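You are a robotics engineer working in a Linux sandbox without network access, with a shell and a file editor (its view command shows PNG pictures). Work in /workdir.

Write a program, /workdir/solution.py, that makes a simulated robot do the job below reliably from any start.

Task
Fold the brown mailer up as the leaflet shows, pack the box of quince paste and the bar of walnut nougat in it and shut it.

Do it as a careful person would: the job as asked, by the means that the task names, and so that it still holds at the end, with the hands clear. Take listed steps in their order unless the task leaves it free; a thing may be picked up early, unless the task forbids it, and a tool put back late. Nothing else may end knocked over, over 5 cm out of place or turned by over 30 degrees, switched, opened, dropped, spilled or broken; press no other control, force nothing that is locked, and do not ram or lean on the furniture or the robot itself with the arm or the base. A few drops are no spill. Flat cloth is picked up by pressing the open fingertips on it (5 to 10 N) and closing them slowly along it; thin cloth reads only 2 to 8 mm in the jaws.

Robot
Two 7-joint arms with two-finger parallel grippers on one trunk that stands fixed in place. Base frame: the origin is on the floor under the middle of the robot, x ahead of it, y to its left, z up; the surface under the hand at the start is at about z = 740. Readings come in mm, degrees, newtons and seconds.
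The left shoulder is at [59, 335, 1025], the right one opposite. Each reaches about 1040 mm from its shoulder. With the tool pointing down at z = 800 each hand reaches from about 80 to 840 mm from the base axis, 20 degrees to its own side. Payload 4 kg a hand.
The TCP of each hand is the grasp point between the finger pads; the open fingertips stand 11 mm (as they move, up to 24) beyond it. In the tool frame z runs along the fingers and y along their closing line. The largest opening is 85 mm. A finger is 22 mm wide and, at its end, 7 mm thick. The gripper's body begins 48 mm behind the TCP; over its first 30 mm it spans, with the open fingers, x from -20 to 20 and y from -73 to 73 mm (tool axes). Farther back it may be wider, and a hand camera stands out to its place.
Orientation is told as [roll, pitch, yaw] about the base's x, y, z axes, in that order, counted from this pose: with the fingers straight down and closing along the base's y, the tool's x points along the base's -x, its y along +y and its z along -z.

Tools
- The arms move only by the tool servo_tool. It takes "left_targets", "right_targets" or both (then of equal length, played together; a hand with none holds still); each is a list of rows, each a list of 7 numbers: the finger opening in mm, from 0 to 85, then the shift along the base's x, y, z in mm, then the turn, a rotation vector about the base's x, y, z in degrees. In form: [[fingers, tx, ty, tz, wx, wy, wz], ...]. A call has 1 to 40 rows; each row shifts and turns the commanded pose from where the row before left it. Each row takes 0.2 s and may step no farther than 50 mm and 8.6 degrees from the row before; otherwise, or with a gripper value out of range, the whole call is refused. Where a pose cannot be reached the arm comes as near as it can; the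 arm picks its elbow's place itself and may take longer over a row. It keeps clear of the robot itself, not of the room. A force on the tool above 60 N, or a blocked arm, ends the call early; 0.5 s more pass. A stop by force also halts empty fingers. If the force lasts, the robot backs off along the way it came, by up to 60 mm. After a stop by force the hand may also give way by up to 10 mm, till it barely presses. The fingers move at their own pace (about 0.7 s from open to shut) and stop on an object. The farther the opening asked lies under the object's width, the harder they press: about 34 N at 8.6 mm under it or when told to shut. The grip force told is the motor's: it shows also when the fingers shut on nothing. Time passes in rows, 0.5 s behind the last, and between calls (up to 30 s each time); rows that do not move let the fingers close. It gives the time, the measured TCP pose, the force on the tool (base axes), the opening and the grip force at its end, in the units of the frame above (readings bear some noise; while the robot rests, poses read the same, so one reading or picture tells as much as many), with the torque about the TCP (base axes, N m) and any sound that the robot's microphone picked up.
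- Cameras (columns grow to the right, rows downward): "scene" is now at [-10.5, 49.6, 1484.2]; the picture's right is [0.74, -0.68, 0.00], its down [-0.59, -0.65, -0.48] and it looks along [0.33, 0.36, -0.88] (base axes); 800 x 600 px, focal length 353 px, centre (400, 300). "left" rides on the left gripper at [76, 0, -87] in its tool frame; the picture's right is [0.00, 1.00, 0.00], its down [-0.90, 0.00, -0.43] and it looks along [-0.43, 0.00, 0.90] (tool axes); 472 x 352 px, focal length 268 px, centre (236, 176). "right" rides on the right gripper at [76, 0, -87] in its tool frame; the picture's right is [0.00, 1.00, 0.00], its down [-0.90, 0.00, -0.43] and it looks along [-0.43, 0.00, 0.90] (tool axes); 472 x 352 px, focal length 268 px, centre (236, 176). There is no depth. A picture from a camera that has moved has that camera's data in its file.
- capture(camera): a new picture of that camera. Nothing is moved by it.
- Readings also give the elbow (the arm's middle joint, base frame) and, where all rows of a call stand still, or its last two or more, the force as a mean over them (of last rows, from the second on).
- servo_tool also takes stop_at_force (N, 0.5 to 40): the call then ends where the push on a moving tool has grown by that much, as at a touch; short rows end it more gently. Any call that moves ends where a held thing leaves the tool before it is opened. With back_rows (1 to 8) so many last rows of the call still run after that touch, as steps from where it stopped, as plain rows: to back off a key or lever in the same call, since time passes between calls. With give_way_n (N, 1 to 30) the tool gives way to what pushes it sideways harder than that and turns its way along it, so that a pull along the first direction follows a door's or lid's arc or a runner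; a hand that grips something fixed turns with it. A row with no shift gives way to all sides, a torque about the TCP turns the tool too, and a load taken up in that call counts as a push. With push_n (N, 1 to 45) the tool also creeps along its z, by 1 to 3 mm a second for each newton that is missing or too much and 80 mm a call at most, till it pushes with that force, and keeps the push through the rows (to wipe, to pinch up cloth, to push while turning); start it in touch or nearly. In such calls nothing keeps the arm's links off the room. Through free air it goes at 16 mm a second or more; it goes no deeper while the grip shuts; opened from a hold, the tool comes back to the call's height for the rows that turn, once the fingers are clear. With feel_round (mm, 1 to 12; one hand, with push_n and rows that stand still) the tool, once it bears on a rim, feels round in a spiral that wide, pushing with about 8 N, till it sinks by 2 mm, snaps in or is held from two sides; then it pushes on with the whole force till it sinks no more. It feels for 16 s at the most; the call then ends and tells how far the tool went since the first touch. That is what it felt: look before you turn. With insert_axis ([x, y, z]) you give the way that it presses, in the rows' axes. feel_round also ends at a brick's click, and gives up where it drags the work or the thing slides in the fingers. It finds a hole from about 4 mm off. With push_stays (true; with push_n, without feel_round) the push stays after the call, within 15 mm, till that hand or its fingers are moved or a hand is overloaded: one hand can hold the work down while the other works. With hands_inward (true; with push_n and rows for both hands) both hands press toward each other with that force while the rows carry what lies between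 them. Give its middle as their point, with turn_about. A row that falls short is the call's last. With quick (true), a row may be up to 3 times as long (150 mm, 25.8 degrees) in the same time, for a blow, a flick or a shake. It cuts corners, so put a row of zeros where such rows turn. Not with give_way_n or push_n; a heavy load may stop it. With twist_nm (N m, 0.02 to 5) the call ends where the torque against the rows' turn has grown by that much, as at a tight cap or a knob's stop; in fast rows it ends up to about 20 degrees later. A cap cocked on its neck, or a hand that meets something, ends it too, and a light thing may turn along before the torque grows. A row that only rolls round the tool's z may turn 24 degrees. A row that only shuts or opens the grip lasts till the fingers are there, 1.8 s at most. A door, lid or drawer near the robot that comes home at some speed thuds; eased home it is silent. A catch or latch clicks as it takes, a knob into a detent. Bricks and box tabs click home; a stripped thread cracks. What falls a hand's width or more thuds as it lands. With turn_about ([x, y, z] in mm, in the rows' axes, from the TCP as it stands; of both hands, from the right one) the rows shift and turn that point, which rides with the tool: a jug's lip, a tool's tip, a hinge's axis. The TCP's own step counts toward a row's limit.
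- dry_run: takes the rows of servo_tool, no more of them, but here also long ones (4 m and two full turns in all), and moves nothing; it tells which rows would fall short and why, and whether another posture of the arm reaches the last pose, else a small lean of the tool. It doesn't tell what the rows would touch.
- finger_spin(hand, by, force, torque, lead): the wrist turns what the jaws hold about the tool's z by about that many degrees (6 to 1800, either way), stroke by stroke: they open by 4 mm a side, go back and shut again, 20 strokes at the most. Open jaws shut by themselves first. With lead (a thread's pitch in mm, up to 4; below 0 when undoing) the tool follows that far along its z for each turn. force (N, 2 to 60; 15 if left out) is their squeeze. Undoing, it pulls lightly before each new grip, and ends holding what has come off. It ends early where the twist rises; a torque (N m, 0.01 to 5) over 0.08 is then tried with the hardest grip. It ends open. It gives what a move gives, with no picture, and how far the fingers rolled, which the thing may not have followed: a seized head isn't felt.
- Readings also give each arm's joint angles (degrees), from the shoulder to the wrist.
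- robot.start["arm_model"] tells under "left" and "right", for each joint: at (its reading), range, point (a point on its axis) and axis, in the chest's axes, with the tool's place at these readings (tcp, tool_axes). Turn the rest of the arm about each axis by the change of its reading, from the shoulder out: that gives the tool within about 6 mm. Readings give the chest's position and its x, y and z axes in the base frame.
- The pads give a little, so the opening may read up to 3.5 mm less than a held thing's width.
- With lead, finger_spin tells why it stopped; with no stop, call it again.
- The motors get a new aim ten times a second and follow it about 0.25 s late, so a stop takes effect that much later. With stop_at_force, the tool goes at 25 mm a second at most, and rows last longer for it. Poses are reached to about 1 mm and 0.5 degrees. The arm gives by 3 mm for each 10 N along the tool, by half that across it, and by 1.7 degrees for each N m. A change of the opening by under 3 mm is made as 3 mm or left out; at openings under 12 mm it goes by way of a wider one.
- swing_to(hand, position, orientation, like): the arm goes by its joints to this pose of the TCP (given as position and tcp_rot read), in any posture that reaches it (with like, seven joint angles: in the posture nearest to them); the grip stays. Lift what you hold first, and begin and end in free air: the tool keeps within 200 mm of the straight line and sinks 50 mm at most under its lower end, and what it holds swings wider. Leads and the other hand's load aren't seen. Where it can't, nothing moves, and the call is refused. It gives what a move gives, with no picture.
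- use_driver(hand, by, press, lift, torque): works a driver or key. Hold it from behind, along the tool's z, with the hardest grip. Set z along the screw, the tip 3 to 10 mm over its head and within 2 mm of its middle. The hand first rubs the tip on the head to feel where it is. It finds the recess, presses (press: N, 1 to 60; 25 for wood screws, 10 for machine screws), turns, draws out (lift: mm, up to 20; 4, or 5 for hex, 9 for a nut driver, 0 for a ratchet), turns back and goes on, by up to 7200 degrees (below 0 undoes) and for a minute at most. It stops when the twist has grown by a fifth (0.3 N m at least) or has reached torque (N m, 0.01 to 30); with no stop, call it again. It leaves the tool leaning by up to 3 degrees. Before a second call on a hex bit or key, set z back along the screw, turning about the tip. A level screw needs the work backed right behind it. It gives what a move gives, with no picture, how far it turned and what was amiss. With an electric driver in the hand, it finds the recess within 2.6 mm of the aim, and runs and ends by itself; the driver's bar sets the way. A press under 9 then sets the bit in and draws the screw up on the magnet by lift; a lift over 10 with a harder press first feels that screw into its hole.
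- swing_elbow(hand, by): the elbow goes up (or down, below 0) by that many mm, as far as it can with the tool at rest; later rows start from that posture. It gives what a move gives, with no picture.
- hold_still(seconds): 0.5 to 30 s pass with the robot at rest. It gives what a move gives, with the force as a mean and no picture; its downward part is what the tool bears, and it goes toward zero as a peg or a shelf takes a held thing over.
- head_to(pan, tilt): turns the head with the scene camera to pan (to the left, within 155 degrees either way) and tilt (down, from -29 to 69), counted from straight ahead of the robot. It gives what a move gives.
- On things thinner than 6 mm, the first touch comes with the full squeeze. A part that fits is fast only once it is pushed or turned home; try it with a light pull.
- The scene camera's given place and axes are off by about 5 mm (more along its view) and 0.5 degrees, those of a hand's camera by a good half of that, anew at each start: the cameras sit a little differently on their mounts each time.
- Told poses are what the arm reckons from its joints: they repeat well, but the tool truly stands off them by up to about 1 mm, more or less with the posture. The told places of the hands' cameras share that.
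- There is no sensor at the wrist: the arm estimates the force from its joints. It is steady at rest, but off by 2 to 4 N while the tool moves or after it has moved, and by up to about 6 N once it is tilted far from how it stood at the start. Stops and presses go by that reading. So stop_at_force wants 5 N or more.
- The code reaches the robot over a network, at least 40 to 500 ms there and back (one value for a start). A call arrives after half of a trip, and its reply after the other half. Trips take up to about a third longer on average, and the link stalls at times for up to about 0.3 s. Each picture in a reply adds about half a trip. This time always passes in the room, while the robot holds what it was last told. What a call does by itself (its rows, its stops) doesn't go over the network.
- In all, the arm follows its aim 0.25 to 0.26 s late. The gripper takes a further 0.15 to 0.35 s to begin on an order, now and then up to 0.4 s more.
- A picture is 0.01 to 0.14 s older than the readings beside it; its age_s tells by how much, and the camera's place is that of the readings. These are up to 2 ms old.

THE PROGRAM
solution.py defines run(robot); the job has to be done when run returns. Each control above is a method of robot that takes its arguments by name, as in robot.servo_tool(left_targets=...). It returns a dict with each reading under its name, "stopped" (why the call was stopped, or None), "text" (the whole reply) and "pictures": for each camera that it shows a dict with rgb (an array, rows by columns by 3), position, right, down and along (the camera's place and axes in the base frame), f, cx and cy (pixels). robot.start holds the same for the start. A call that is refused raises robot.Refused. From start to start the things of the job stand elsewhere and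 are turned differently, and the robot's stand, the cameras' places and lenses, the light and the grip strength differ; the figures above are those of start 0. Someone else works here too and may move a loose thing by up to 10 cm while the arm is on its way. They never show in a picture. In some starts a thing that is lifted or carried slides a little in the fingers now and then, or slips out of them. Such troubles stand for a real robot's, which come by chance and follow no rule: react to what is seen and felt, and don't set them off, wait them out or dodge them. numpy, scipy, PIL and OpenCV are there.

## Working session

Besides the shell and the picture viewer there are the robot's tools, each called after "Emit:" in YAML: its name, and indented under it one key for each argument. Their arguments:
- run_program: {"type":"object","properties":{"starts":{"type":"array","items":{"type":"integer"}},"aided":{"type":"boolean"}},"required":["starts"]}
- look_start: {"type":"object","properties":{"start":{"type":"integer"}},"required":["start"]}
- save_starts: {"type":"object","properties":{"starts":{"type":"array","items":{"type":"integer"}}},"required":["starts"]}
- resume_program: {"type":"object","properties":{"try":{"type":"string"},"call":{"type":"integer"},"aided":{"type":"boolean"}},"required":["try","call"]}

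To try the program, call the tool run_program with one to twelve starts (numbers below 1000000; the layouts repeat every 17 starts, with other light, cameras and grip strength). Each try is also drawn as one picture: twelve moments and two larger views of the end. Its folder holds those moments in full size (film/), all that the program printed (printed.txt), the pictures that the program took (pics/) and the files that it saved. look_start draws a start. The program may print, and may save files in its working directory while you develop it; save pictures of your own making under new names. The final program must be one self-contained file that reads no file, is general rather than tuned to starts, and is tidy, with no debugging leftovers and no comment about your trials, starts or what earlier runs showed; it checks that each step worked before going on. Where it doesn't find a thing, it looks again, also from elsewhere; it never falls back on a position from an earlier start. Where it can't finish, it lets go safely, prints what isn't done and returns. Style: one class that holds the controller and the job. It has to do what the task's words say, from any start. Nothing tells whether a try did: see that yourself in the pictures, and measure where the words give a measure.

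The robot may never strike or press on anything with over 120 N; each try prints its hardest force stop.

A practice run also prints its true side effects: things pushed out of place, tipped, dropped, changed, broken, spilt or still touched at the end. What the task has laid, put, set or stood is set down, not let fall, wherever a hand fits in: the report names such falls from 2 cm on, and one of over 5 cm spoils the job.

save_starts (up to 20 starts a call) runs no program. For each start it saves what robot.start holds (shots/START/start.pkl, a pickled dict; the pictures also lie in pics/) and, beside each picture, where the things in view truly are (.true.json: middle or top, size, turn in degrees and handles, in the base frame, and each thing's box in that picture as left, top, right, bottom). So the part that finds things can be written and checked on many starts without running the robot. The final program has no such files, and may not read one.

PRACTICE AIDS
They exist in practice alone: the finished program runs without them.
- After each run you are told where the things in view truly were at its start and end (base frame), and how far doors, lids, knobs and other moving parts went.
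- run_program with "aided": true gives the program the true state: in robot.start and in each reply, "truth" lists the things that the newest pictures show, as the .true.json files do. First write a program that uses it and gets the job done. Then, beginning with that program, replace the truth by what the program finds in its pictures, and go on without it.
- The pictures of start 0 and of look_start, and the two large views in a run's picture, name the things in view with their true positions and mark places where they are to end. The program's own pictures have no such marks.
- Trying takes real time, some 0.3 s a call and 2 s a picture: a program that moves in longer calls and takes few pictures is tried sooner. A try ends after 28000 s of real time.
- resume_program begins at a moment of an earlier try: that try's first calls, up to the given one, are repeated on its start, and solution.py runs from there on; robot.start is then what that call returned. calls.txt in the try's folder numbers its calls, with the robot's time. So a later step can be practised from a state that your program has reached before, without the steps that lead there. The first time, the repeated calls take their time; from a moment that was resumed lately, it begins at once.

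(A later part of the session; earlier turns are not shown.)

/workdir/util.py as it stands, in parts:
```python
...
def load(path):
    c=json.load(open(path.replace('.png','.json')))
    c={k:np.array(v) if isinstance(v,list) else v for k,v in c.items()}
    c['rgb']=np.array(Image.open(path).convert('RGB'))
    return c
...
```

```bash
cd /workdir && ls && cat lib.py && cat steps.py && cat mk last
```

```text
ex
geo.py
last
lib.py
maps.py
mk
mont.py
pics
runs
shots
solution.py
start0
steps.py
util.py
import numpy as np, pickle
from scipy.spatial.transform import Rotation as Rot
DOWN=np.diag([-1.,1,-1]); TABLE=740.
L,R='left','right'
def V(*a): return np.array(a,float)
def rz(a): return Rot.from_euler('z',a,degrees=True).as_matrix()
def cs(a): return V(np.cos(np.radians(a)),np.sin(np.radians(a)))
def ext(g): return np.sqrt(57**2-(g/2-5.5)**2)-32.6
def pose(p,yaw=0,lean=(0,0),gap=0,off=(0,0),grip=None):
    return V(*p,yaw,*lean,gap,*off,gap if grip is None else grip)
def tcp(q):
    M=Rot.from_rotvec([-q[5],q[4],0],degrees=True).as_matrix()@rz(q[3])@DOWN
    return q[:3]-M@V(q[7],q[8],ext(q[6])),M
def up(q,dz): return q+np.eye(10)[2]*dz
SHORT={'back wall':'B','front wall':'F','right back ear':'rbe','left back ear':'lbe','right front ear':'rfe','left front ear':'lfe','right outer wall':'rO','left outer wall':'lO','right wall top':'rT','left wall top':'lT','right inner wall':'rI','left inner wall':'lI','lid':'L','right lid wing':'rW','left lid wing':'lW','tuck flap':'T'}
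MODEL={'left': {'at': [-5.56, 28.61, 38.08, 77.66, -17.41, 79.49, -136.54], 'range': [[-175.0, 175.0], [-126.0, 126.0], [-175.0, 175.0], [2.0, 145.0], [-175.0, 175.0], [-117.0, 117.0], [-175.0, 175.0]], 'point': [[60.0, 330.0, -128.4], [59.5, 335.4, 0.0], [159.1, 351.4, 184.7], [263.3, 356.5, 367.5], [416.4, 492.5, 328.0], [492.3, 563.9, 308.8], [492.5, 564.1, 141.4]], 'axis': [[0.0, 0.0, -1.0], [-0.0968, 0.9953, 0.0], [0.4766, 0.0464, 0.8779], [-0.615, 0.7311, 0.2953], [0.7155, 0.6749, -0.1807], [-0.686, 0.7276, 0.001], [0.0005, 0.0019, -1.0]], 'slides': [False, False, False, False, False, False, False], 'tcp': [492.6, 564.4, -0.7], 'tool_axes': [[-1.0, 0.0025, -0.0005], [0.0025, 1.0, 0.0019], [0.0005, 0.0019, -1.0]]}, 'right': {'at': [52.34, 25.75, 2.61, 70.68, -1.23, 83.57, 130.13], 'range': [[-175.0, 175.0], [-126.0, 126.0], [-175.0, 175.0], [2.0, 145.0], [-175.0, 175.0], [-117.0, 117.0], [-175.0, 175.0]], 'point': [[60.0, -330.0, -128.4], [64.3, -333.3, 0.0], [125.2, -264.8, 189.5], [176.1, -188.4, 378.8], [304.8, -25.9, 355.5], [372.5, 54.6, 343.6], [372.2, 55.0, 176.2]], 'axis': [[0.0, 0.0, 1.0], [-0.7916, 0.611, 0.0], [-0.2655, -0.3439, -0.9007], [-0.7657, 0.6429, -0.0198], [-0.6407, -0.7596, 0.1116], [-0.7643, 0.6449, 0.0016], [0.0009, -0.0013, 1.0]], 'slides': [False, False, False, False, False, False, False], 'tcp': [372.1, 55.2, 34.1], 'tool_axes': [[-1.0, 0.0005, 0.0009], [0.0005, 1.0, 0.0013], [-0.0009, 0.0013, -1.0]]}}
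class Abort(Exception): pass
class C:
    strict=True
    def __init__(s,robot):
        s.r=robot; s.last=robot.start; s.T={}; s.n=0; s.seen=[]; s.o=V(0,0,TABLE); s.a=0
        s.q={}
        for h in(L,R):
            g=s.last[h+'_finger_gap']; g=0 if g<1.5 else min(85,g)
            e=V(*s.last[h+'_position'])-s.last[h+'_elbow']; j=s.last[h+'_joint angles'][6]
            s.q[h]=pose((0,0,0),np.degrees(np.arctan2(e[1],e[0]))-180+(-j if h==L else j),gap=g); s.sync(h)
        s.take(robot.start)
    def take(s,r):
        if 'left_position' in r: s.last=r
        s.seen=[]
        for t in r.get('truth',[]) or []: s.T[t['name']]=t; s.seen.append(t['name'])
        s.n+=1
        return r
    def measured(s,h):
        q=s.q[h].copy(); M=Rot.from_euler('xyz',s.last[h+'_tcp_rot'],degrees=True).as_matrix()
        z=M[:,2]; q[4:6]=z[:2]/max(np.hypot(*z[:2]),1e-9)*np.degrees(np.arccos(np.clip(z[2],-1,1)))
        T=Rot.from_rotvec([q[5],-q[4],0],degrees=True).as_matrix()@M
        q[3]+=(np.degrees(np.arctan2(T[1,0],T[0,0]))-q[3]+180)%360-180
        q[:3]=s.last[h+'_position']+M@DOWN@V(q[7],q[8],ext(q[6]))
        return q
    def sync(s,h): s.q[h]=s.measured(h)
    def mailer(s):
        m=s.T['brown mailer']; s.o=V(*m['centre'][:2],TABLE); s.a=(m['yaw']+90+180)%360-180
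    def at(s,p,yaw=0,lean=(0,0),gap=0,off=(0,0),grip=None):
        M=rz(s.a); return pose(s.o+M@V(*p),yaw+s.a,M[:2,:2]@V(*lean),gap,off,grip)
    def plan(s,ways,mm,deg,jaw):
        rows={h:[] for h in ways}; cur={h:s.q[h] for h in ways}
        for i in range(max(len(w) for w in ways.values())):
            to={h:w[min(i,len(w)-1)] for h,w in ways.items()}; n=1
            for h in ways:
                P=[tcp(cur[h]+(to[h]-cur[h])*t) for t in np.linspace(0,1,5)]
                for (p0,M0),(p1,M1) in zip(P,P[1:]):
                    n=max(n,4*np.linalg.norm(p1-p0)/mm,4*np.degrees(Rot.from_matrix(M1@M0.T).magnitude())/deg)
                if jaw: n=max(n,abs(to[h][9]-cur[h][9])/jaw)
            n=int(np.ceil(n-1e-6))
            for h in ways:
                Q=[cur[h]+(to[h]-cur[h])*k/n for k in range(n+1)]
                for q0,q1 in zip(Q,Q[1:]):
                    (p0,M0),(p1,M1)=tcp(q0),tcp(q1)
                    rows[h].append([float(x) for x in (np.clip(q1[9] if jaw else to[h][9],0,85),*(p1-p0),*Rot.from_matrix(M1@M0.T).as_rotvec(degrees=True))])
            cur=to
        return rows,cur
    def go(s,mm=42,deg=8,jaw=0,again=2,**kw):
        ways={h:kw.pop(h) for h in(L,R) if h in kw}
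        ways={h:(w if isinstance(w,list) else [w]) for h,w in ways.items()}
        rows,end=s.plan(ways,mm,deg,jaw)
        for i in range(0,len(next(iter(rows.values()))),40):
            r=s.take(s.r.servo_tool(**{h+'_targets':v[i:i+40] for h,v in rows.items()},**kw))
            if r['stopped'] or 'out of reach' in r['text']: break
        s.q.update(end)
        for h in(L,R):
            if r['stopped'] or (h in ways and 'push_n' in kw) or h+' hand out of reach' in r['text']: s.sync(h)
        if r['stopped'] and 'left the tool' in r['stopped'] and again:
            print('(left the tool)'); return s.go(mm,deg,jaw,again-1,**ways,**kw)
        if 'out of reach' in r['text'] or (r['stopped'] and 'stop_at_force' not in kw): print('!!',r['stopped'],[l[60:250] for l in r['text'].split('\n') if 'reach' in l])
        if 'out of reach' in r['text'] and s.strict: s.show('abort','lrj'); raise Abort()
        return r
    def mv(s,h,w,**kw): return s.go(**{h:w},**kw)
    def touch(s,h,q,above=8,below=8,f=5):
        s.mv(h,up(q,above),mm=25); r=s.mv(h,up(q,-below),mm=2,stop_at_force=f)
        return s.q[h][2]-q[2]
    def pin(s,h,q,f=30):
        s.mv(h,[up(q,90),up(q,15)]); s.mv(h,up(q,2),mm=7)
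        s.mv(h,[s.q[h]]*5,push_n=f,push_stays=True)
    def unpin(s,h,dz=110):
        s.mv(h,up(s.q[h],dz)); s.sync(h)
    def fk(s,h,j):
        m=MODEL[h]; M=np.eye(3); t=np.zeros(3); pts=[]
        for a0,a,p,ax in zip(m['at'],j,np.array(m['point']),np.array(m['axis'])):
            pts.append(M@p+t); Q=Rot.from_rotvec(ax*(a-a0),degrees=True).as_matrix()
            t=t+M@(p-Q@p); M=M@Q
        B=np.array(s.last['chest axes']).T; o=V(*s.last['chest position'])
        return np.array(pts+[M@m['tcp']+t])@B.T+o,B@M@np.array(m['tool_axes']).T
    def swivel(s,h,j=None):
        P,_=s.fk(h,s.last[h+'_joint angles'] if j is None else j)
        w=P[5]-P[1]; out=np.cross((0,0,1),w); out/=np.linalg.norm(out); top=np.cross(w,out)/np.linalg.norm(w)
        e=P[3]-P[1]; return np.degrees(np.arctan2(e@out,e@top))*(1 if h==L else -1)
    def posture(s,h,q,sw):
        from scipy.optimize import least_squares
        p,M=tcp(q); j0=V(*s.last[h+'_joint angles'])
        def f(j):
            P,N=s.fk(h,j); return np.r_[P[7]-p,5*Rot.from_matrix(N@M.T).as_rotvec(degrees=True),(s.swivel(h,j)-sw)*.5,(j-j0)*.003]
        rg=np.array(MODEL[h]['range']).T
        return least_squares(f,np.clip(j0,rg[0]+4,rg[1]-4),bounds=(rg[0]+3,rg[1]-3)).x
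    def swing(s,h,q,sw):
        j=s.posture(h,q,sw); p,M=tcp(q)
        r=s.take(s.r.swing_to(hand=h,position=p.tolist(),orientation=Rot.from_matrix(M@DOWN).as_euler('xyz',degrees=True).tolist(),like=j.tolist()))
        s.q[h]=q.copy(); return r
    def elbow(s,h,sw,tol=10):
        now=s.swivel(h)
        if abs(now-sw)<tol: return
        if now<8: return s.swing(h,s.q[h],sw)
        dz=s.fk(h,s.posture(h,s.q[h],sw))[0][3][2]-s.last[h+'_elbow'][2]
        s.take(s.r.swing_elbow(hand=h,by=float(dz)))
    def ang(s):
        return ' '.join(f"{SHORT[n[13:]]}={s.T[n]['now']:.0f}" for n in sorted(s.seen) if n[13:] in SHORT and abs(s.T[n]['now'])>0.4)
    def show(s,tag,hands='lr'):
        r=s.last; t=f"[{s.n-1}] {tag}"; M=rz(s.a)
        f=lambda v:'('+','.join(f'{x:.1f}' for x in v)+')'
        for h in(L,R):
            if h[0] in hands:
                q=s.measured(h); t+=f" | {h[0]}{f(M.T@(q[:3]-s.o))} F{f(M.T@r[h+'_force'])} g{r[h+'_finger_gap']}/{r[h+'_gripper_force']}"
        m=s.T['brown mailer']
        t+=f" | m{np.round(M.T@(np.array(m['centre'])-s.o)).astype(int).tolist()} y{(m['yaw']+90-s.a+180)%360-180:.0f} t{m['tilt']:.0f} {s.ang()}"
        if 'j' in hands: t+=' J'+''.join(str(np.round(r[h+'_joint angles']).astype(int).tolist())+f'sw{s.swivel(h):.0f}' for h in(L,R) if h[0] in hands)
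        if r['stopped']: t+=' STOP'
        for l in r['text'].split('\n'):
            if 'sound' in l or 'click' in l: t+=' !! '+l[:120]
        print(t)
    def cap(s,c='scene'): return s.take(s.r.capture(camera=c))
    def wait(s,t): return s.take(s.r.hold_still(seconds=t))
def chain(lengths,angles):
    return sum(l*cs(a) for l,a in zip(lengths,np.cumsum(angles)))
def edge(c,h,hinge,d,yaw,sx):
    """pose maker for a closed hand whose side face pushes toward the hinge"""
    u=cs(d)
    def P(x,z,lean=0,side=0):
        return c.at((*(V(*hinge)+u*x),z),yaw,u*lean+cs(d+90)*side,0,(sx*11,0))
    return P
def seat(c,h,P,r,d,push=11):
    u=cs(d+c.a)
    c.mv(h,[P(r+8,100),P(r+8,10)])
    c.mv(h,P(r+8,-2.5),mm=4); z0=c.measured(h)[2]-TABLE
    x=r-push
    for k in range(3):
        c.mv(h,P(x,z0-2),mm=3); lag=(c.measured(h)-c.q[h])[:2]@u
        if lag>push-2.5: break
        x-=push-lag
    c.show(f'seat z0={z0:.1f} edge={x+lag:.1f} lag={lag:.1f}',h[0])
    return z0,x+lag
def run(robot):
    try: job(robot)
    except Abort: pass
YAW={L:-360,R:0}; SY={L:1,R:-1}
def pin(c,h,q,f=34):
    """press the blank down; the mailer frame follows the finger"""
    c.mv(h,[up(q,100),up(q,12)]); c.mv(h,up(q,1.5),mm=6); p0=c.measured(h)[:2]
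    c.mv(h,[c.q[h]]*5,push_n=f,push_stays=True); d=c.measured(h)[:2]-p0
    c.o[:2]+=d; c.show(f'pin moved {np.round(d,1)}',h[0])
def shift(c,dx,dy=0): c.o=c.o+rz(c.a)@V(dx,dy,0)
def front(c):
    c.swing(L,c.at((42,-30,150),-90,(15,0)),45); pin(c,L,c.at((42,-30,3),-90,(15,0)),36)
    P=edge(c,R,(-56.5,-30),180,0,-1)
    c.mv(R,P(80,150)); z0,r=seat(c,R,P,64.5,180); shift(c,64.5-r)
    c.mv(R,[P(*((64.5-p)*cs(a)+(0,z0))) for a,p in ((10,11),(20,11),(30,10),(45,7))],mm=2.5); c.show('lift','r')
    c.mv(R,[P(60,28),P(72,18),P(72,4)],mm=8)
    c.mv(R,[P(*((64.5-p)*cs(a)+(0,-13))) for a,p in ((16,6),(30,6),(45,5),(60,3),(75,2))],mm=5)
    O=lambda a,r,lean:P(*(r*cs(a)+1.5*cs(a-90)+(0,1.5)),lean)
    c.mv(R,[O(*a) for a in ((90,50,0),(105,50,5),(120,48,12),(135,46,18),(147,45,22))],mm=5); c.show('over','r')
    for a in(157,167): c.mv(R,O(a,45,22),mm=3); c.show(f'over{a}','r')
    c.mv(R,[P(-25,42,18),P(-5,50,10),P(35,60),P(45,120)],mm=12); c.unpin(L); c.show('done','r')
def back(c):
    q=c.at((-22,-10,5),0,(-12,0))
    c.go(left=c.at((200,0,150),-180),right=up(q,130))
    pin(c,R,q,36)
    P=edge(c,L,(56.5,-10),0,-180,-1)
    z0,r=seat(c,L,P,233.5,0,9); shift(c,r-233.5)
    c.mv(L,[P(*(p*cs(a)+(0,z0))) for a,p in ((4,225),(8,225),(14,225),(22,224),(28,222))],mm=4); c.show('lift','l')
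    c.mv(L,[P(228,50),P(240,30),P(240,3)],mm=15)
    def E(a,p,lean=0,m=17): return P(*(p*cs(a)-m*cs(90-lean)),lean)
    c.mv(L,[E(*a) for a in ((5,228),(12,228),(20,228),(30,229),(40,229),(55,228))],mm=10); c.show('up','l')
    c.mv(L,[E(*a) for a in ((40,232),(25,236),(15,245))]+[P(235,130)],mm=25)
    def W(x,z,lean=0,g=70,grip=None): return c.at((56.5+x,110,z),-90,(lean,0),g,(0,g/2),grip)
    c.mv(L,[W(180,130,12),W(175,30,12),W(168,5,12)],mm=30); c.show('wing','l')
    def H(B,l,lean,m=32,**k): return W(*(chain((65,94),(B,l))-m*cs(90-lean)+(0,1.5)),lean,**k)
    c.mv(L,[H(8,14,12,34),H(18,24,12),H(34,31,8),H(52,36,0)],mm=10); c.show('push','l')
    def G(B,d=62,g=3,grip=0,lean=0):
        return W(*(chain((65,d),(B,90-B-lean))+(1.5,1.5)),lean,g,grip)
    c.mv(L,G(52,62,10,10),jaw=8); c.mv(L,[G(52)]*4); c.show('grip','l')
    c.mv(L,[G(62,65),G(75,68),G(90,69)],mm=5); c.show('top','l')
    F0=c.last['left_force'][2]
    for d in range(62,40,-5):
        c.mv(L,G(90,d),mm=4); c.show(f'd{d}','l')
        if c.last['left_force'][2]>5: break
    d=c.measured(L)[2]-TABLE-66.5+.5
    c.mv(L,[G(a,d) for a in (90,105,120,130,140)],mm=6); c.show(f'140 d={d:.1f}','l')
    for a in(150,160): c.mv(L,G(a,d),mm=5); c.show(f'a{a}','l')
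    c.mv(L,[G(a,d) for a in (140,125,110,95)]+[G(80,d,lean=8)],mm=10,deg=4); c.show('return','l')
    q=G(80,d,20,20,8); c.mv(L,q); c.show('open','l')
    q=q.copy(); q[:3]+=rz(c.a)@V(0,70,10); c.mv(L,[q,up(q,80)]); c.show('done','r')
def ear(c,h,sx,F,top=160,hh=30,r=38,lean=45):
    sy=SY[h]; H=V(sx*56.5,sy*90,1.5); e=V(0,sy,0)
    ty=V(0,sy*cs(lean)[0],-cs(lean)[1])
    def E(a,clear=0,r=r,dF=0):
        cf,sf=cs(F+dF); u=V(sx*cf,0,sf); n=V(-sx*sf,0,cf)
        ca,sa=cs(a); m=sa*e-ca*n
        return c.at(H+hh*u+r*(ca*e+sa*n)+m*(1.5+clear+11*abs(m[0])+7*abs(m@ty)),YAW[h],(0,sy*lean))
    q=E(-20,24,r+30); c.mv(h,[up(q,90),q,E(-20,20)])
    c.mv(h,[E(a) for a in (-20,0,20,45,70,90,110,130,145,top)],mm=7); c.show('over',h[0])
    c.mv(h,[E(130,4),E(100,4),E(70,8),E(70,30),up(E(70,45),70)],mm=15); c.show('off',h[0])
def ears(c):
    c.mv(L,c.at((60,230,200),-90)); c.swing(L,c.at((60,200,160),-360,(0,45)),60)
    ear(c,L,1,72); ear(c,L,-1,78)
    c.unpin(R); c.cap(); c.mailer()
    c.mv(R,c.at((0,-200,160),0,(0,-45)))
    c.swing(L,c.at((-5,50,160),-90),45); pin(c,L,c.at((-5,50,3),-90))
    ear(c,R,1,70); ear(c,R,-1,76)
def wall_pose(c,h,X=0):
    sy=SY[h]
    def S(y,z,lean=0,g=0,t=6.5,grip=None): return c.at((X,sy*(93.2+y),z),YAW[h],(0,sy*lean),g,(0,-sy*(g/2+t)),grip)
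    return S
def lift_side(c,h):
    P=wall_pose(c,h)
    c.mv(h,P(145,120))
    z0,r=seat(c,h,P,134.5,90*SY[h],10)
    c.mv(h,[P(*(V(r-62,z0)+(62-p)*cs(a))) for a,p in ((10,10),(20,10),(30,9),(42,7),(52,6))],mm=2.5); c.show('lift',h[0])
    c.mv(h,[P(128,32),P(142,20),P(142,z0+4)],mm=10)
    return r
def hold_ears(c):
    def Q(a,dz=0):
        x,z=47.5*cs(a)+48*cs(a+90)+(56.5,1.5)
        return c.at((0,97,z+dz),-90,gap=2*x-7)
    c.unpin(L); c.mv(L,[Q(62,70),Q(62,8)])
    for a in(62,70,78,85,90):
        c.mv(L,Q(a,-.5),jaw=4,mm=3)
    c.mv(L,[c.q[L]]*5,push_n=22,push_stays=True)
    c.show('held','l')
def side(c,h,r=133):
    S=wall_pose(c,h)
    def E(O,I,push=0,lean=0,m=14,T=8):
        e=chain((65.1,6.9,62-push),(O,T,I))+(r-134,1.5)
        return S(*(e-m*cs(90-lean)),lean)
    def K(O,I,r=41,t=6.5,g=0,lean=0,grip=None,T=10):
        return S(*(chain((65.1,6.9,r),(O,T,I))+(0,1.5)+1.5*cs(O+T+I-90)),lean,g,t,grip)
    c.mv(h,[E(0,16,3,T=0),E(3,25,3),E(12,33,2,5),E(28,38,1,10)],mm=5); c.show('edge',h[0])
    c.mv(h,[K(48,38,lean=10),K(64,42,lean=10,g=12),K(77,50,lean=10,g=40)],mm=7,jaw=5); c.show('rise',h[0])
    c.mv(h,[K(84,70,lean=10,g=48),K(85,86,lean=8,g=48)],mm=6,jaw=5); c.show('flat',h[0])
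    def N(O,I,T=10,r=35,margin=0):
        y,z=chain((65.1,6.9,r),(O,T,I))+(0,1.5)+1.5*cs(O+T+I-90)
        return S(y,z,0,2+65*cs(O)[0]+margin-y,0)
    for A in(((86,105,10,35,3),(88,120,10,35,1)),((89,132,15),),((90,125,40),),((90,110,62),)):
        c.mv(h,[N(*a) for a in A],mm=3,jaw=3); c.show(f'down{A[-1]}',h[0])
    q=S(-8.4,31,0,10,0,0); c.mv(h,q,mm=2); c.mv(h,[q]*3); c.show('pinch',h[0])
    return q
def close_side(c,h,tilt=38,X=28):
    sy=SY[h]
    def A(O,lean=25,g=56,back=0):
        y,z=52*cs(O)+1.5*cs(O-90)+(0,1.5)+back*cs(O-lean)
        return c.at((X,sy*(93.2+y),z),YAW[h],(0,sy*(lean+90-O)),g,(0,sy*g/2))
    def N(g,z,t=tilt,y=1.5,grip=None): return c.at((X,sy*(93.2+y),z+11*cs(t)[1]),YAW[h],(-t,0),g,(0,sy*g/2),grip)
    c.mv(h,[up(A(50,back=70),50),A(46,back=70),A(46)],mm=20); c.show('in',h[0])
    c.mv(h,[A(O) for O in (55,65,75,83,91)],mm=6); c.show('upright',h[0])
    c.mv(h,[A(91,12,46),N(35,53,0)],mm=5,jaw=4,deg=4); c.show('flat',h[0])
    c.mv(h,[N(31,46,10),N(30,34,tilt)],mm=5,jaw=4,deg=5); c.show('down',h[0])
    for z in(27,21,15,9):
        c.mv(h,N(30,z),mm=3); c.show(f'z{z}',h[0])
        if c.last[h+'_force'][2]>8: break
    c.cap(h)
    for g in(22,15,9):
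        c.mv(h,N(g,z),mm=2,jaw=3); c.show(f'g{g}',h[0])
    for k in range(4):
        z-=3; c.mv(h,N(9,z),mm=2); c.show(f'press{z}',h[0])
        if c.last[h+'_force'][2]>40: break
    return N
#!/bin/bash
cat lib.py steps.py ex/$1.py > solution.py
#!/bin/bash
cat $(ls -d runs/* | tail -1)/printed.txt
```

```bash
cd /workdir && ls ex tries 2>/dev/null; for f in h5 h6 h8 h9; do echo "--- $f"; cat ex/$f.py; done; cat mont.py util.py
```

```text
ex:
e1.py
e2.py
e3.py
e4.py
e5.py
e6.py
e7.py
f1.py
f2.py
f3.py
f4.py
g1.py
g2.py
g3.py
g4.py
h1.py
h2.py
h3.py
h4.py
h5.py
h6.py
h7.py
h8.py
h9.py
steps_old.py
--- h5
def job(robot):
    c=C(robot); c.mailer(); c.a=0
    hold_ears(c); print('calls',c.n-1)
    q=close_side(c,R); c.cap(R)
    q=c.at((0,-89.7,32),0,gap=30); c.mv(R,q); c.show('open','r'); c.mv(R,up(q,110)); c.cap(R); c.unpin(L); c.cap(L); c.cap(); c.show('end','rj')
--- h6
def job(robot):
    c=C(robot); c.mailer(); c.a=0
    N=close_side(c,R); c.cap(R)
    q=N(30,25,38,12); c.mv(R,q); c.show('open','r'); c.mv(R,up(q,110)); c.cap(R); c.unpin(L); c.cap(L); c.cap(); c.show('end','rj')
--- h8
def job(robot):
    c=C(robot); c.mailer(); c.a=0; h=R; sy=-1
    c.o=V(395,250,TABLE)
    def N(g,z,t=46,y=1.5,grip=None,X=36): return c.at((X,sy*(93.2+y),z+11*cs(t)[1]),YAW[h],(-t,0),g,(0,sy*g/2),grip)
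    c.q[R]=N(30,27,38,X=28)
    c.mv(h,N(30,24),mm=3,deg=3); c.show('tilt','r')
    for z in(20,16,12,8):
        c.mv(h,N(30,z),mm=3); c.show(f'z{z}',h[0])
        if c.last[h+'_force'][2]>8: break
    z=c.measured(h)[2]-TABLE-11*cs(46)[1]
    c.mv(h,N(9,z),mm=2,jaw=3); c.mv(h,[N(9,z)]*2); c.show('g9','r')
    for k in range(8):
        z-=4; c.mv(h,N(9,z),mm=2); c.show(f'press{z:.0f}',h[0])
        if c.last[h+'_force'][2]>46: break
    c.cap(R); z=c.measured(h)[2]-TABLE-11*cs(46)[1]
    c.mv(h,N(9,z),mm=5); c.show('eased','r')
    q=N(30,25,46,12); c.mv(R,q); c.show('open','r'); c.mv(R,up(q,110)); c.cap(R); c.unpin(L); c.cap(L); c.cap(); c.show('end','rj')
--- h9
def job(robot):
    c=C(robot); c.mailer(); c.a=0; h=R; sy=-1
    c.o=V(395,250,TABLE)
    def N(g,z,t=46,y=1.5,grip=None,X=36): return c.at((X,sy*(93.2+y),z+11*cs(t)[1]),YAW[h],(-t,0),g,(0,sy*g/2),grip)
    z=-7.3; c.q[R]=N(9,z)
    for g in(4,0,9,4,9):
        r=c.mv(h,[N(9,z,grip=g)]*3); c.show(f'g{g}','r')
    print(r['text'])
    for k in range(3):
        if c.last[h+'_force'][2]>48: break
        z-=4; c.mv(h,N(9,z),mm=2); c.show(f'press{z:.0f}',h[0])
    z=c.measured(h)[2]-TABLE-11*cs(46)[1]
    c.mv(h,N(9,z),mm=5); c.show('eased','r')
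    q=N(30,25,46,12); c.mv(R,q); c.show('open','r'); c.mv(R,up(q,110)); c.cap(R); c.unpin(L); c.cap(L); c.cap(); c.show('end','rj')
import sys,glob
from PIL import Image,ImageDraw
run=sys.argv[1]
if run=='l': run=sorted(glob.glob('runs/*/'))[-1]
else: run=sorted(glob.glob(f'runs/{run}*/'))[-1]
pat=sys.argv[2] if len(sys.argv)>2 else 'left'
fs=[f for f in sorted(glob.glob(run+'pics/*.png')) if any(p in f for p in pat.split(',')) and '/000_' not in f]
if len(sys.argv)>3: fs=eval('fs['+sys.argv[3]+']')
w,h=472,352
cols=min(4,len(fs)); rows=(len(fs)+cols-1)//cols
W=Image.new('RGB',(w*cols,h*rows))
for i,f in enumerate(fs):
    im=Image.open(f).convert('RGB')
    if im.size!=(w,h): im=im.crop((164,124,164+w,124+h))
    im=im.point(lambda v:int(255*(v/255)**0.7)); ImageDraw.Draw(im).text((4,4),f.split('/')[-1],fill=(0,255,255))
    W.paste(im,((i%cols)*w,(i//cols)*h))
W.save('pics/a.png'); print(len(fs))
import json,numpy as np,cv2,glob,os
from PIL import Image
def load(path):
    c=json.load(open(path.replace('.png','.json')))
    c={k:np.array(v) if isinstance(v,list) else v for k,v in c.items()}
    c['rgb']=np.array(Image.open(path).convert('RGB'))
    return c
def proj(c,P):
    d=np.asarray(P,float)-c['position']; z=d@c['along']
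    return np.stack([c['cx']+c['f']*(d@c['right'])/z,c['cy']+c['f']*(d@c['down'])/z],-1)
def rect(c,o,a,xs,ys,z,s):
    X,Y=np.meshgrid(np.arange(xs[1],xs[0],-1/s),np.arange(ys[1],ys[0],-1/s),indexing='ij')
    P=np.stack([o[0]+X*np.cos(a)-Y*np.sin(a),o[1]+X*np.sin(a)+Y*np.cos(a),X*0+z],-1)
    uv=proj(c,P).astype(np.float32)-0.5
    return cv2.remap(c['rgb'],uv[...,0],uv[...,1],cv2.INTER_CUBIC)
```

```bash
cd /workdir && ls runs | tail -12; ls pics | head -50; cat runs/050*/printed.txt | head -60; ls runs/050*/ runs/050*/pics runs/050*/film
```

```text
039_start0
040_start0
041_start0
042_start0
043_start0
044_start0
045_start0
046_start0
047_start0
048_start0
049_start0
050_start0
a.png
m0.png
m1.png
m2.png
[1] g4 | r(35.0,-94.6,25.6) F(-9.4,-9.5,44.1) g10.9/17.7 | m[0, -1, 1] y0 t0 B=91 F=91 lbe=75 lfe=81 lW=1 lO=1 rfe=90 rI=109 rW=-1 rO=90 rT=70
[2] g0 | r(35.2,-95.0,25.4) F(-7.6,-9.0,41.6) g9.5/33.6 | m[0, -1, 1] y0 t0 B=91 F=91 lbe=75 lfe=81 lW=1 lO=1 rfe=90 rI=110 rW=-1 rO=90 rT=70
[3] g9 | r(34.0,-95.4,26.2) F(0.1,0.8,1.6) g9.5/1.3 | m[0, -1, 1] y0 t0 B=91 F=91 lbe=75 lfe=80 lW=1 lO=1 rfe=90 rI=114 rW=-1 rO=90 rT=66
[4] g4 | r(34.0,-95.5,26.2) F(1.8,1.9,2.0) g9.2/19.2 | m[0, -1, 1] y0 t0 B=91 F=91 lbe=75 lfe=80 lW=1 lO=1 rfe=90 rI=114 rW=-1 rO=90 rT=66
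[5] g9 | r(34.1,-95.6,26.3) F(2.2,1.8,2.1) g9.2/0.8 | m[0, -1, 1] y0 t0 B=91 F=91 lbe=75 lfe=80 lW=1 lO=1 rfe=90 rI=114 rW=-1 rO=90 rT=65
clock: 381.3
left_position: [396.7, 346.2, 809.9]
left_tcp_rot: [0.0, 0.1, -90.2]
left_force: [-0.9, 2.3, 22.7]
left_mean force: [-0.81, 2.29, 22.62]
left_still pressing with: 22
left_wrist_torque: [-0.04, -0.1, -0.07]
left_finger_gap: 10.9
left_gripper_force: 0.1
left_joint angles: [-43.2, 43.4, -59.4, 124.0, 55.6, 46.0, -142.9]
left_elbow: [262.1, 531.0, 1333.9]
right_position: [412.2, 159.2, 783.8]
right_tcp_rot: [-0.5, -44.0, -0.2]
right_force: [2.2, 1.8, 2.1]
right_mean force: [2.01, 1.74, 2.17]
right_wrist_torque: [-0.11, 0.13, -0.14]
right_finger_gap: 9.2
right_gripper_force: 0.8
right_joint angles: [87.3, 55.7, 21.3, 93.5, 51.7, 32.9, 58.8]
right_elbow: [82.0, 18.0, 1259.8]
right joints allow a turn about the tool's z of: [30.0, -130.0]
chest position: [-0.3, -0.3, 1024.7]
chest axes: [[1.0, 0.0, 0.0003], [0.0, 1.0, 0.0002], [-0.0003, -0.0002, 1.0]]
head pan, tilt: [47.5, 61.2]
[6] press-11 | r(35.0,-94.6,25.4) F(-10.0,-11.9,51.6) g10.9/5.8 | m[0, -1, 1] y0 t0 B=91 F=91 lbe=75 lfe=80 lW=1 lO=1 rfe=90 rI=110 rW=-1 rO=90 rT=68
[7] eased | r(35.0,-95.0,26.4) F(0.8,1.1,4.1) g9.9/3.2 | m[0, -1, 1] y0 t0 B=91 F=91 lbe=75 lfe=80 lW=1 lO=1 rfe=90 rI=110 rW=-1 rO=90 rT=69
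[8] open | r(36.1,-105.6,33.1) F(-0.2,0.6,-0.3) g29.9/0.1 | m[0, -1, 3] y0 t1 B=91 F=91 lbe=74 lfe=80 lW=1 lO=1 rfe=90 rI=110 rW=-1 rO=90 rT=65
[13] end | r(36.6,-105.8,142.9) F(0.2,0.3,0.4) g29.9/0.0 | m[-1, -1, 1] y0 t0 B=73 lbe=74 lfe=79 lW=1 L=-19 rbe=76 rfe=81 rI=77 rW=-1 rO=51 rT=36 T=1 J[86, 43, 19, 92, 49, 43, 70]sw-12
runs/050_start0/:
calls.txt
film
film.png
pics
printed.txt
solution.py

runs/050_start0/film:
00_354s.png
01_354s.png
02_375s.png
03_375s.png
04_375s.png
05_375s.png
06_390s.png
07_390s.png
08_390s.png
09_390s.png
10_390s.png
11_390s.png

runs/050_start0/pics:
227_right.json
227_right.png
229_left.json
229_left.png
230_scene.json
230_scene.png
```

View /workdir/start0/pics/000_scene.png

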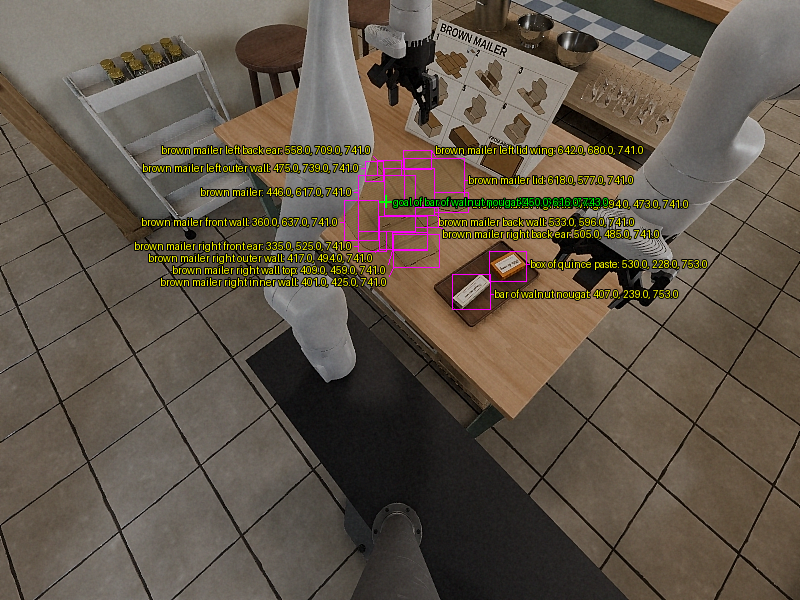

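View /workdir/runs/050_start0/film/03_375s.png

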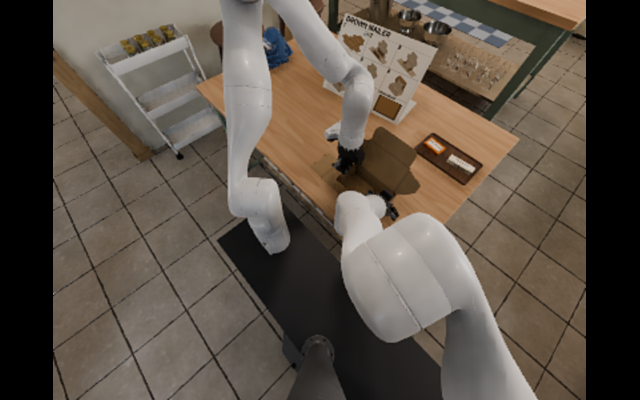

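```bash
cd /workdir && ls runs/049_start0/pics runs/047_start0/pics runs/048_start0/pics; cat runs/049_start0/printed.txt; python3 - <<'E'
import json
d=json.load(open('shots/0/pics/000_scene.true.json')) if __import__('os').path.exists('shots/0/pics/000_scene.true.json') else None
import glob; print(glob.glob('shots/0/*')+glob.glob('shots/0/pics/*'))
for t in (d if isinstance(d,list) else d.get('things',d)): print(t)
E
```

```text
runs/047_start0/pics:
206_right.json
206_right.png
214_right.json
214_right.png
217_right.json
217_right.png
219_left.json
219_left.png
220_scene.json
220_scene.png

runs/048_start0/pics:
220_right.json
220_right.png
225_right.json
225_right.png
227_left.json
227_left.png
228_scene.json
228_scene.png

runs/049_start0/pics:
216_right.json
216_right.png
221_right.json
221_right.png
223_left.json
223_left.png
224_scene.json
224_scene.png
[1] tilt | r(34.9,-96.0,34.1) F(-1.7,-2.9,5.2) g28.9/1.8 | m[1, 0, 1] y0 t0 B=92 F=92 lbe=76 lfe=81 lW=1 rbe=90 rfe=90 rI=133 rW=-1 rO=90
[2] z20 | r(35.8,-96.5,32.6) F(-2.6,-4.6,11.3) g29.2/1.8 | m[1, 0, 1] y0 t0 B=92 F=92 lbe=76 lfe=81 lW=1 rbe=90 rfe=90 rI=134 rW=-1 rO=90
[4] g9 | r(34.8,-93.5,32.2) F(0.3,3.5,-0.8) g12.2/10.5 | m[0, -1, 2] y0 t1 B=91 F=91 lbe=76 lfe=81 lW=1 lO=1 rbe=90 rfe=90 rI=126 rW=-1 rO=90
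[5] press21 | r(35.1,-94.1,30.0) F(-2.3,1.8,2.4) g11.6/8.9 | m[0, -1, 1] y0 t0 B=91 F=91 lbe=75 lfe=81 lW=1 lO=1 rbe=90 rfe=90 rI=125 rW=-1 rO=90
[6] press17 | r(35.2,-94.3,29.9) F(-3.3,-0.5,8.8) g11.2/7.6 | m[0, -1, 1] y0 t0 B=91 F=91 lbe=75 lfe=81 lW=1 lO=1 rbe=90 rfe=90 rI=124 rW=-1 rO=90
[7] press13 | r(35.2,-94.5,29.1) F(-3.9,-1.3,13.7) g10.9/6.3 | m[0, -1, 1] y0 t0 B=91 F=91 lbe=75 lfe=81 lW=1 lO=1 rbe=90 rfe=90 rI=123 rW=-1 rO=90
[8] press9 | r(35.2,-94.7,28.7) F(-5.5,-2.9,21.3) g10.9/5.6 | m[0, -1, 1] y0 t0 B=91 F=91 lbe=75 lfe=81 lW=1 lO=1 rbe=90 rfe=90 rI=122 rW=-1 rO=90
[9] press5 | r(35.0,-94.5,27.8) F(-6.7,-4.4,27.2) g10.5/6.1 | m[0, -1, 1] y0 t0 B=91 F=91 lbe=75 lfe=81 lW=1 lO=1 rbe=90 rfe=90 rI=120 rW=-1 rO=90
[10] press1 | r(34.9,-94.7,27.0) F(-7.3,-5.4,32.4) g10.5/6.2 | m[0, -1, 1] y0 t0 B=91 F=91 lbe=75 lfe=81 lW=1 lO=1 rbe=90 rfe=90 rI=114 rW=-1 rO=90
[11] press-3 | r(35.2,-94.7,26.2) F(-8.1,-6.7,37.4) g10.5/6.1 | m[0, -1, 1] y0 t0 B=91 F=91 lbe=75 lfe=81 lW=1 lO=1 rbe=90 rfe=90 rI=109 rW=-1 rO=90
[12] press-7 | r(35.1,-94.7,25.7) F(-9.9,-8.6,44.6) g10.5/6.4 | m[0, -1, 1] y0 t0 B=91 F=91 lbe=75 lfe=81 lW=1 lO=1 rbe=90 rfe=90 rI=109 rW=-1 rO=90
[14] eased | r(35.2,-95.0,26.3) F(-0.8,2.3,1.1) g10.5/5.8 | m[0, -1, 1] y0 t0 B=91 F=91 lbe=75 lfe=81 lW=1 lO=1 rbe=90 rfe=90 rI=110 rW=-1 rO=90
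[15] open | r(36.0,-105.5,33.0) F(-0.1,0.2,-1.9) g29.9/0.2 | m[0, -1, 3] y0 t1 B=91 F=91 lbe=75 lfe=80 lW=1 lO=1 rbe=90 rfe=90 rI=110 rW=-1 rO=90
[20] end | r(36.4,-105.0,143.3) F(-0.6,1.0,0.2) g29.9/0.1 | m[0, -1, 1] y0 t0 B=73 lbe=74 lfe=79 lW=1 L=-19 rbe=77 rfe=80 rI=77 rW=-1 rO=50 rT=36 T=1 J[87, 43, 20, 92, 48, 42, 71]sw-13
['shots/0/start.pkl', 'shots/0/pics', 'shots/0/pics/000_scene.png', 'shots/0/pics/000_left.json', 'shots/0/pics/000_left.png', 'shots/0/pics/000_scene.json', 'shots/0/pics/000_scene.true.json', 'shots/0/pics/000_right.true.json', 'shots/0/pics/000_right.png', 'shots/0/pics/000_left.true.json', 'shots/0/pics/000_right.json']
{'name': 'brown mailer', 'centre': [446.0, 617.0, 741.0], 'size': [186.0, 113.0, 3.0], 'yaw': -103.0, 'tilt': 0, 'foot_top_z': [740.0, 743.0], 'box': [358, 175, 415, 231]}
{'name': 'box of quince paste', 'centre': [530.0, 228.0, 753.0], 'size': [75.0, 50.0, 19.0], 'yaw': 169.0, 'tilt': 0, 'foot_top_z': [744.0, 763.0], 'box': [489, 251, 526, 281]}
{'name': 'brown mailer inside', 'top': [450.0, 616.0, 743.0], 'size': [142.0, 86.0], 'yaw': -103.0}
{'name': 'bar of walnut nougat', 'centre': [407.0, 239.0, 753.0], 'size': [100.0, 32.0, 18.0], 'yaw': 180.0, 'tilt': 0, 'foot_top_z': [744.0, 762.0], 'box': [452, 274, 490, 309]}
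{'name': 'brown mailer back wall', 'centre': [533.0, 596.0, 741.0], 'moves': 'turns', 'axis': [-0.23, -0.97, 0.0], 'pivot': [501.0, 604.0, 741.0], 'now': -0.0, 'shut_open': [90.0, 0.0], 'box': [384, 168, 434, 215]}
{'name': 'brown mailer right back ear', 'centre': [505.0, 485.0, 741.0], 'handles': [[497.0, 467.0, 741.0]], 'moves': 'turns', 'axis': [-0.97, 0.23, 0.0], 'pivot': [513.0, 509.0, 741.0], 'now': 0.0, 'shut_open': [90.0, 0.0], 'box': [415, 207, 438, 227]}
{'name': 'brown mailer right outer wall', 'centre': [417.0, 494.0, 741.0], 'moves': 'turns', 'axis': [-0.97, 0.23, 0.0], 'pivot': [425.0, 526.0, 741.0], 'now': -0.0, 'shut_open': [90.0, 0.0], 'box': [379, 216, 427, 249]}
{'name': 'brown mailer lid', 'centre': [618.0, 577.0, 741.0], 'moves': 'turns', 'axis': [-0.23, -0.97, 0.0], 'pivot': [564.0, 589.0, 741.0], 'now': -0.0, 'shut_open': [90.0, 0.0], 'box': [404, 158, 464, 205]}
{'name': 'brown mailer right wall top', 'centre': [409.0, 459.0, 741.0], 'moves': 'turns', 'axis': [-0.97, 0.23, 0.0], 'pivot': [410.0, 462.0, 741.0], 'now': 0.0, 'shut_open': [90.0, 0.0], 'box': [392, 232, 427, 250]}
{'name': 'brown mailer right lid wing', 'centre': [594.0, 473.0, 741.0], 'handles': [[599.0, 447.0, 741.0]], 'moves': 'turns', 'axis': [-0.97, 0.23, 0.0], 'pivot': [598.0, 497.0, 741.0], 'now': 0.0, 'shut_open': [90.0, 0.0], 'box': [434, 192, 468, 212]}
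{'name': 'brown mailer front wall', 'centre': [360.0, 637.0, 741.0], 'moves': 'turns', 'axis': [0.23, 0.97, 0.0], 'pivot': [391.0, 629.0, 741.0], 'now': 0.0, 'shut_open': [90.0, 0.0], 'box': [344, 200, 378, 240]}
{'name': 'brown mailer left back ear', 'centre': [558.0, 709.0, 741.0], 'handles': [[558.0, 728.0, 741.0]], 'moves': 'turns', 'axis': [0.97, -0.23, 0.0], 'pivot': [554.0, 684.0, 741.0], 'now': 0.0, 'shut_open': [90.0, 0.0], 'box': [377, 160, 401, 175]}
{'name': 'brown mailer right front ear', 'centre': [335.0, 525.0, 741.0], 'handles': [[334.0, 505.0, 741.0]], 'moves': 'turns', 'axis': [-0.97, 0.23, 0.0], 'pivot': [338.0, 549.0, 741.0], 'now': -0.0, 'shut_open': [90.0, 0.0], 'box': [358, 231, 386, 251]}
{'name': 'brown mailer right inner wall', 'centre': [401.0, 425.0, 741.0], 'handles': [[396.0, 401.0, 741.0]], 'moves': 'turns', 'axis': [-0.97, 0.23, 0.0], 'pivot': [409.0, 456.0, 741.0], 'now': 0.0, 'shut_open': [90.0, 0.0], 'box': [393, 234, 439, 267]}
{'name': 'brown mailer left outer wall', 'centre': [475.0, 739.0, 741.0], 'moves': 'turns', 'axis': [0.97, -0.23, 0.0], 'pivot': [467.0, 707.0, 741.0], 'now': -0.0, 'shut_open': [90.0, 0.0], 'box': [365, 161, 383, 181]}
{'name': 'brown mailer left lid wing', 'centre': [642.0, 680.0, 741.0], 'handles': [[658.0, 701.0, 741.0]], 'moves': 'turns', 'axis': [0.97, -0.23, 0.0], 'pivot': [635.0, 657.0, 741.0], 'now': 0.0, 'shut_open': [90.0, 0.0], 'box': [403, 150, 431, 169]}
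```

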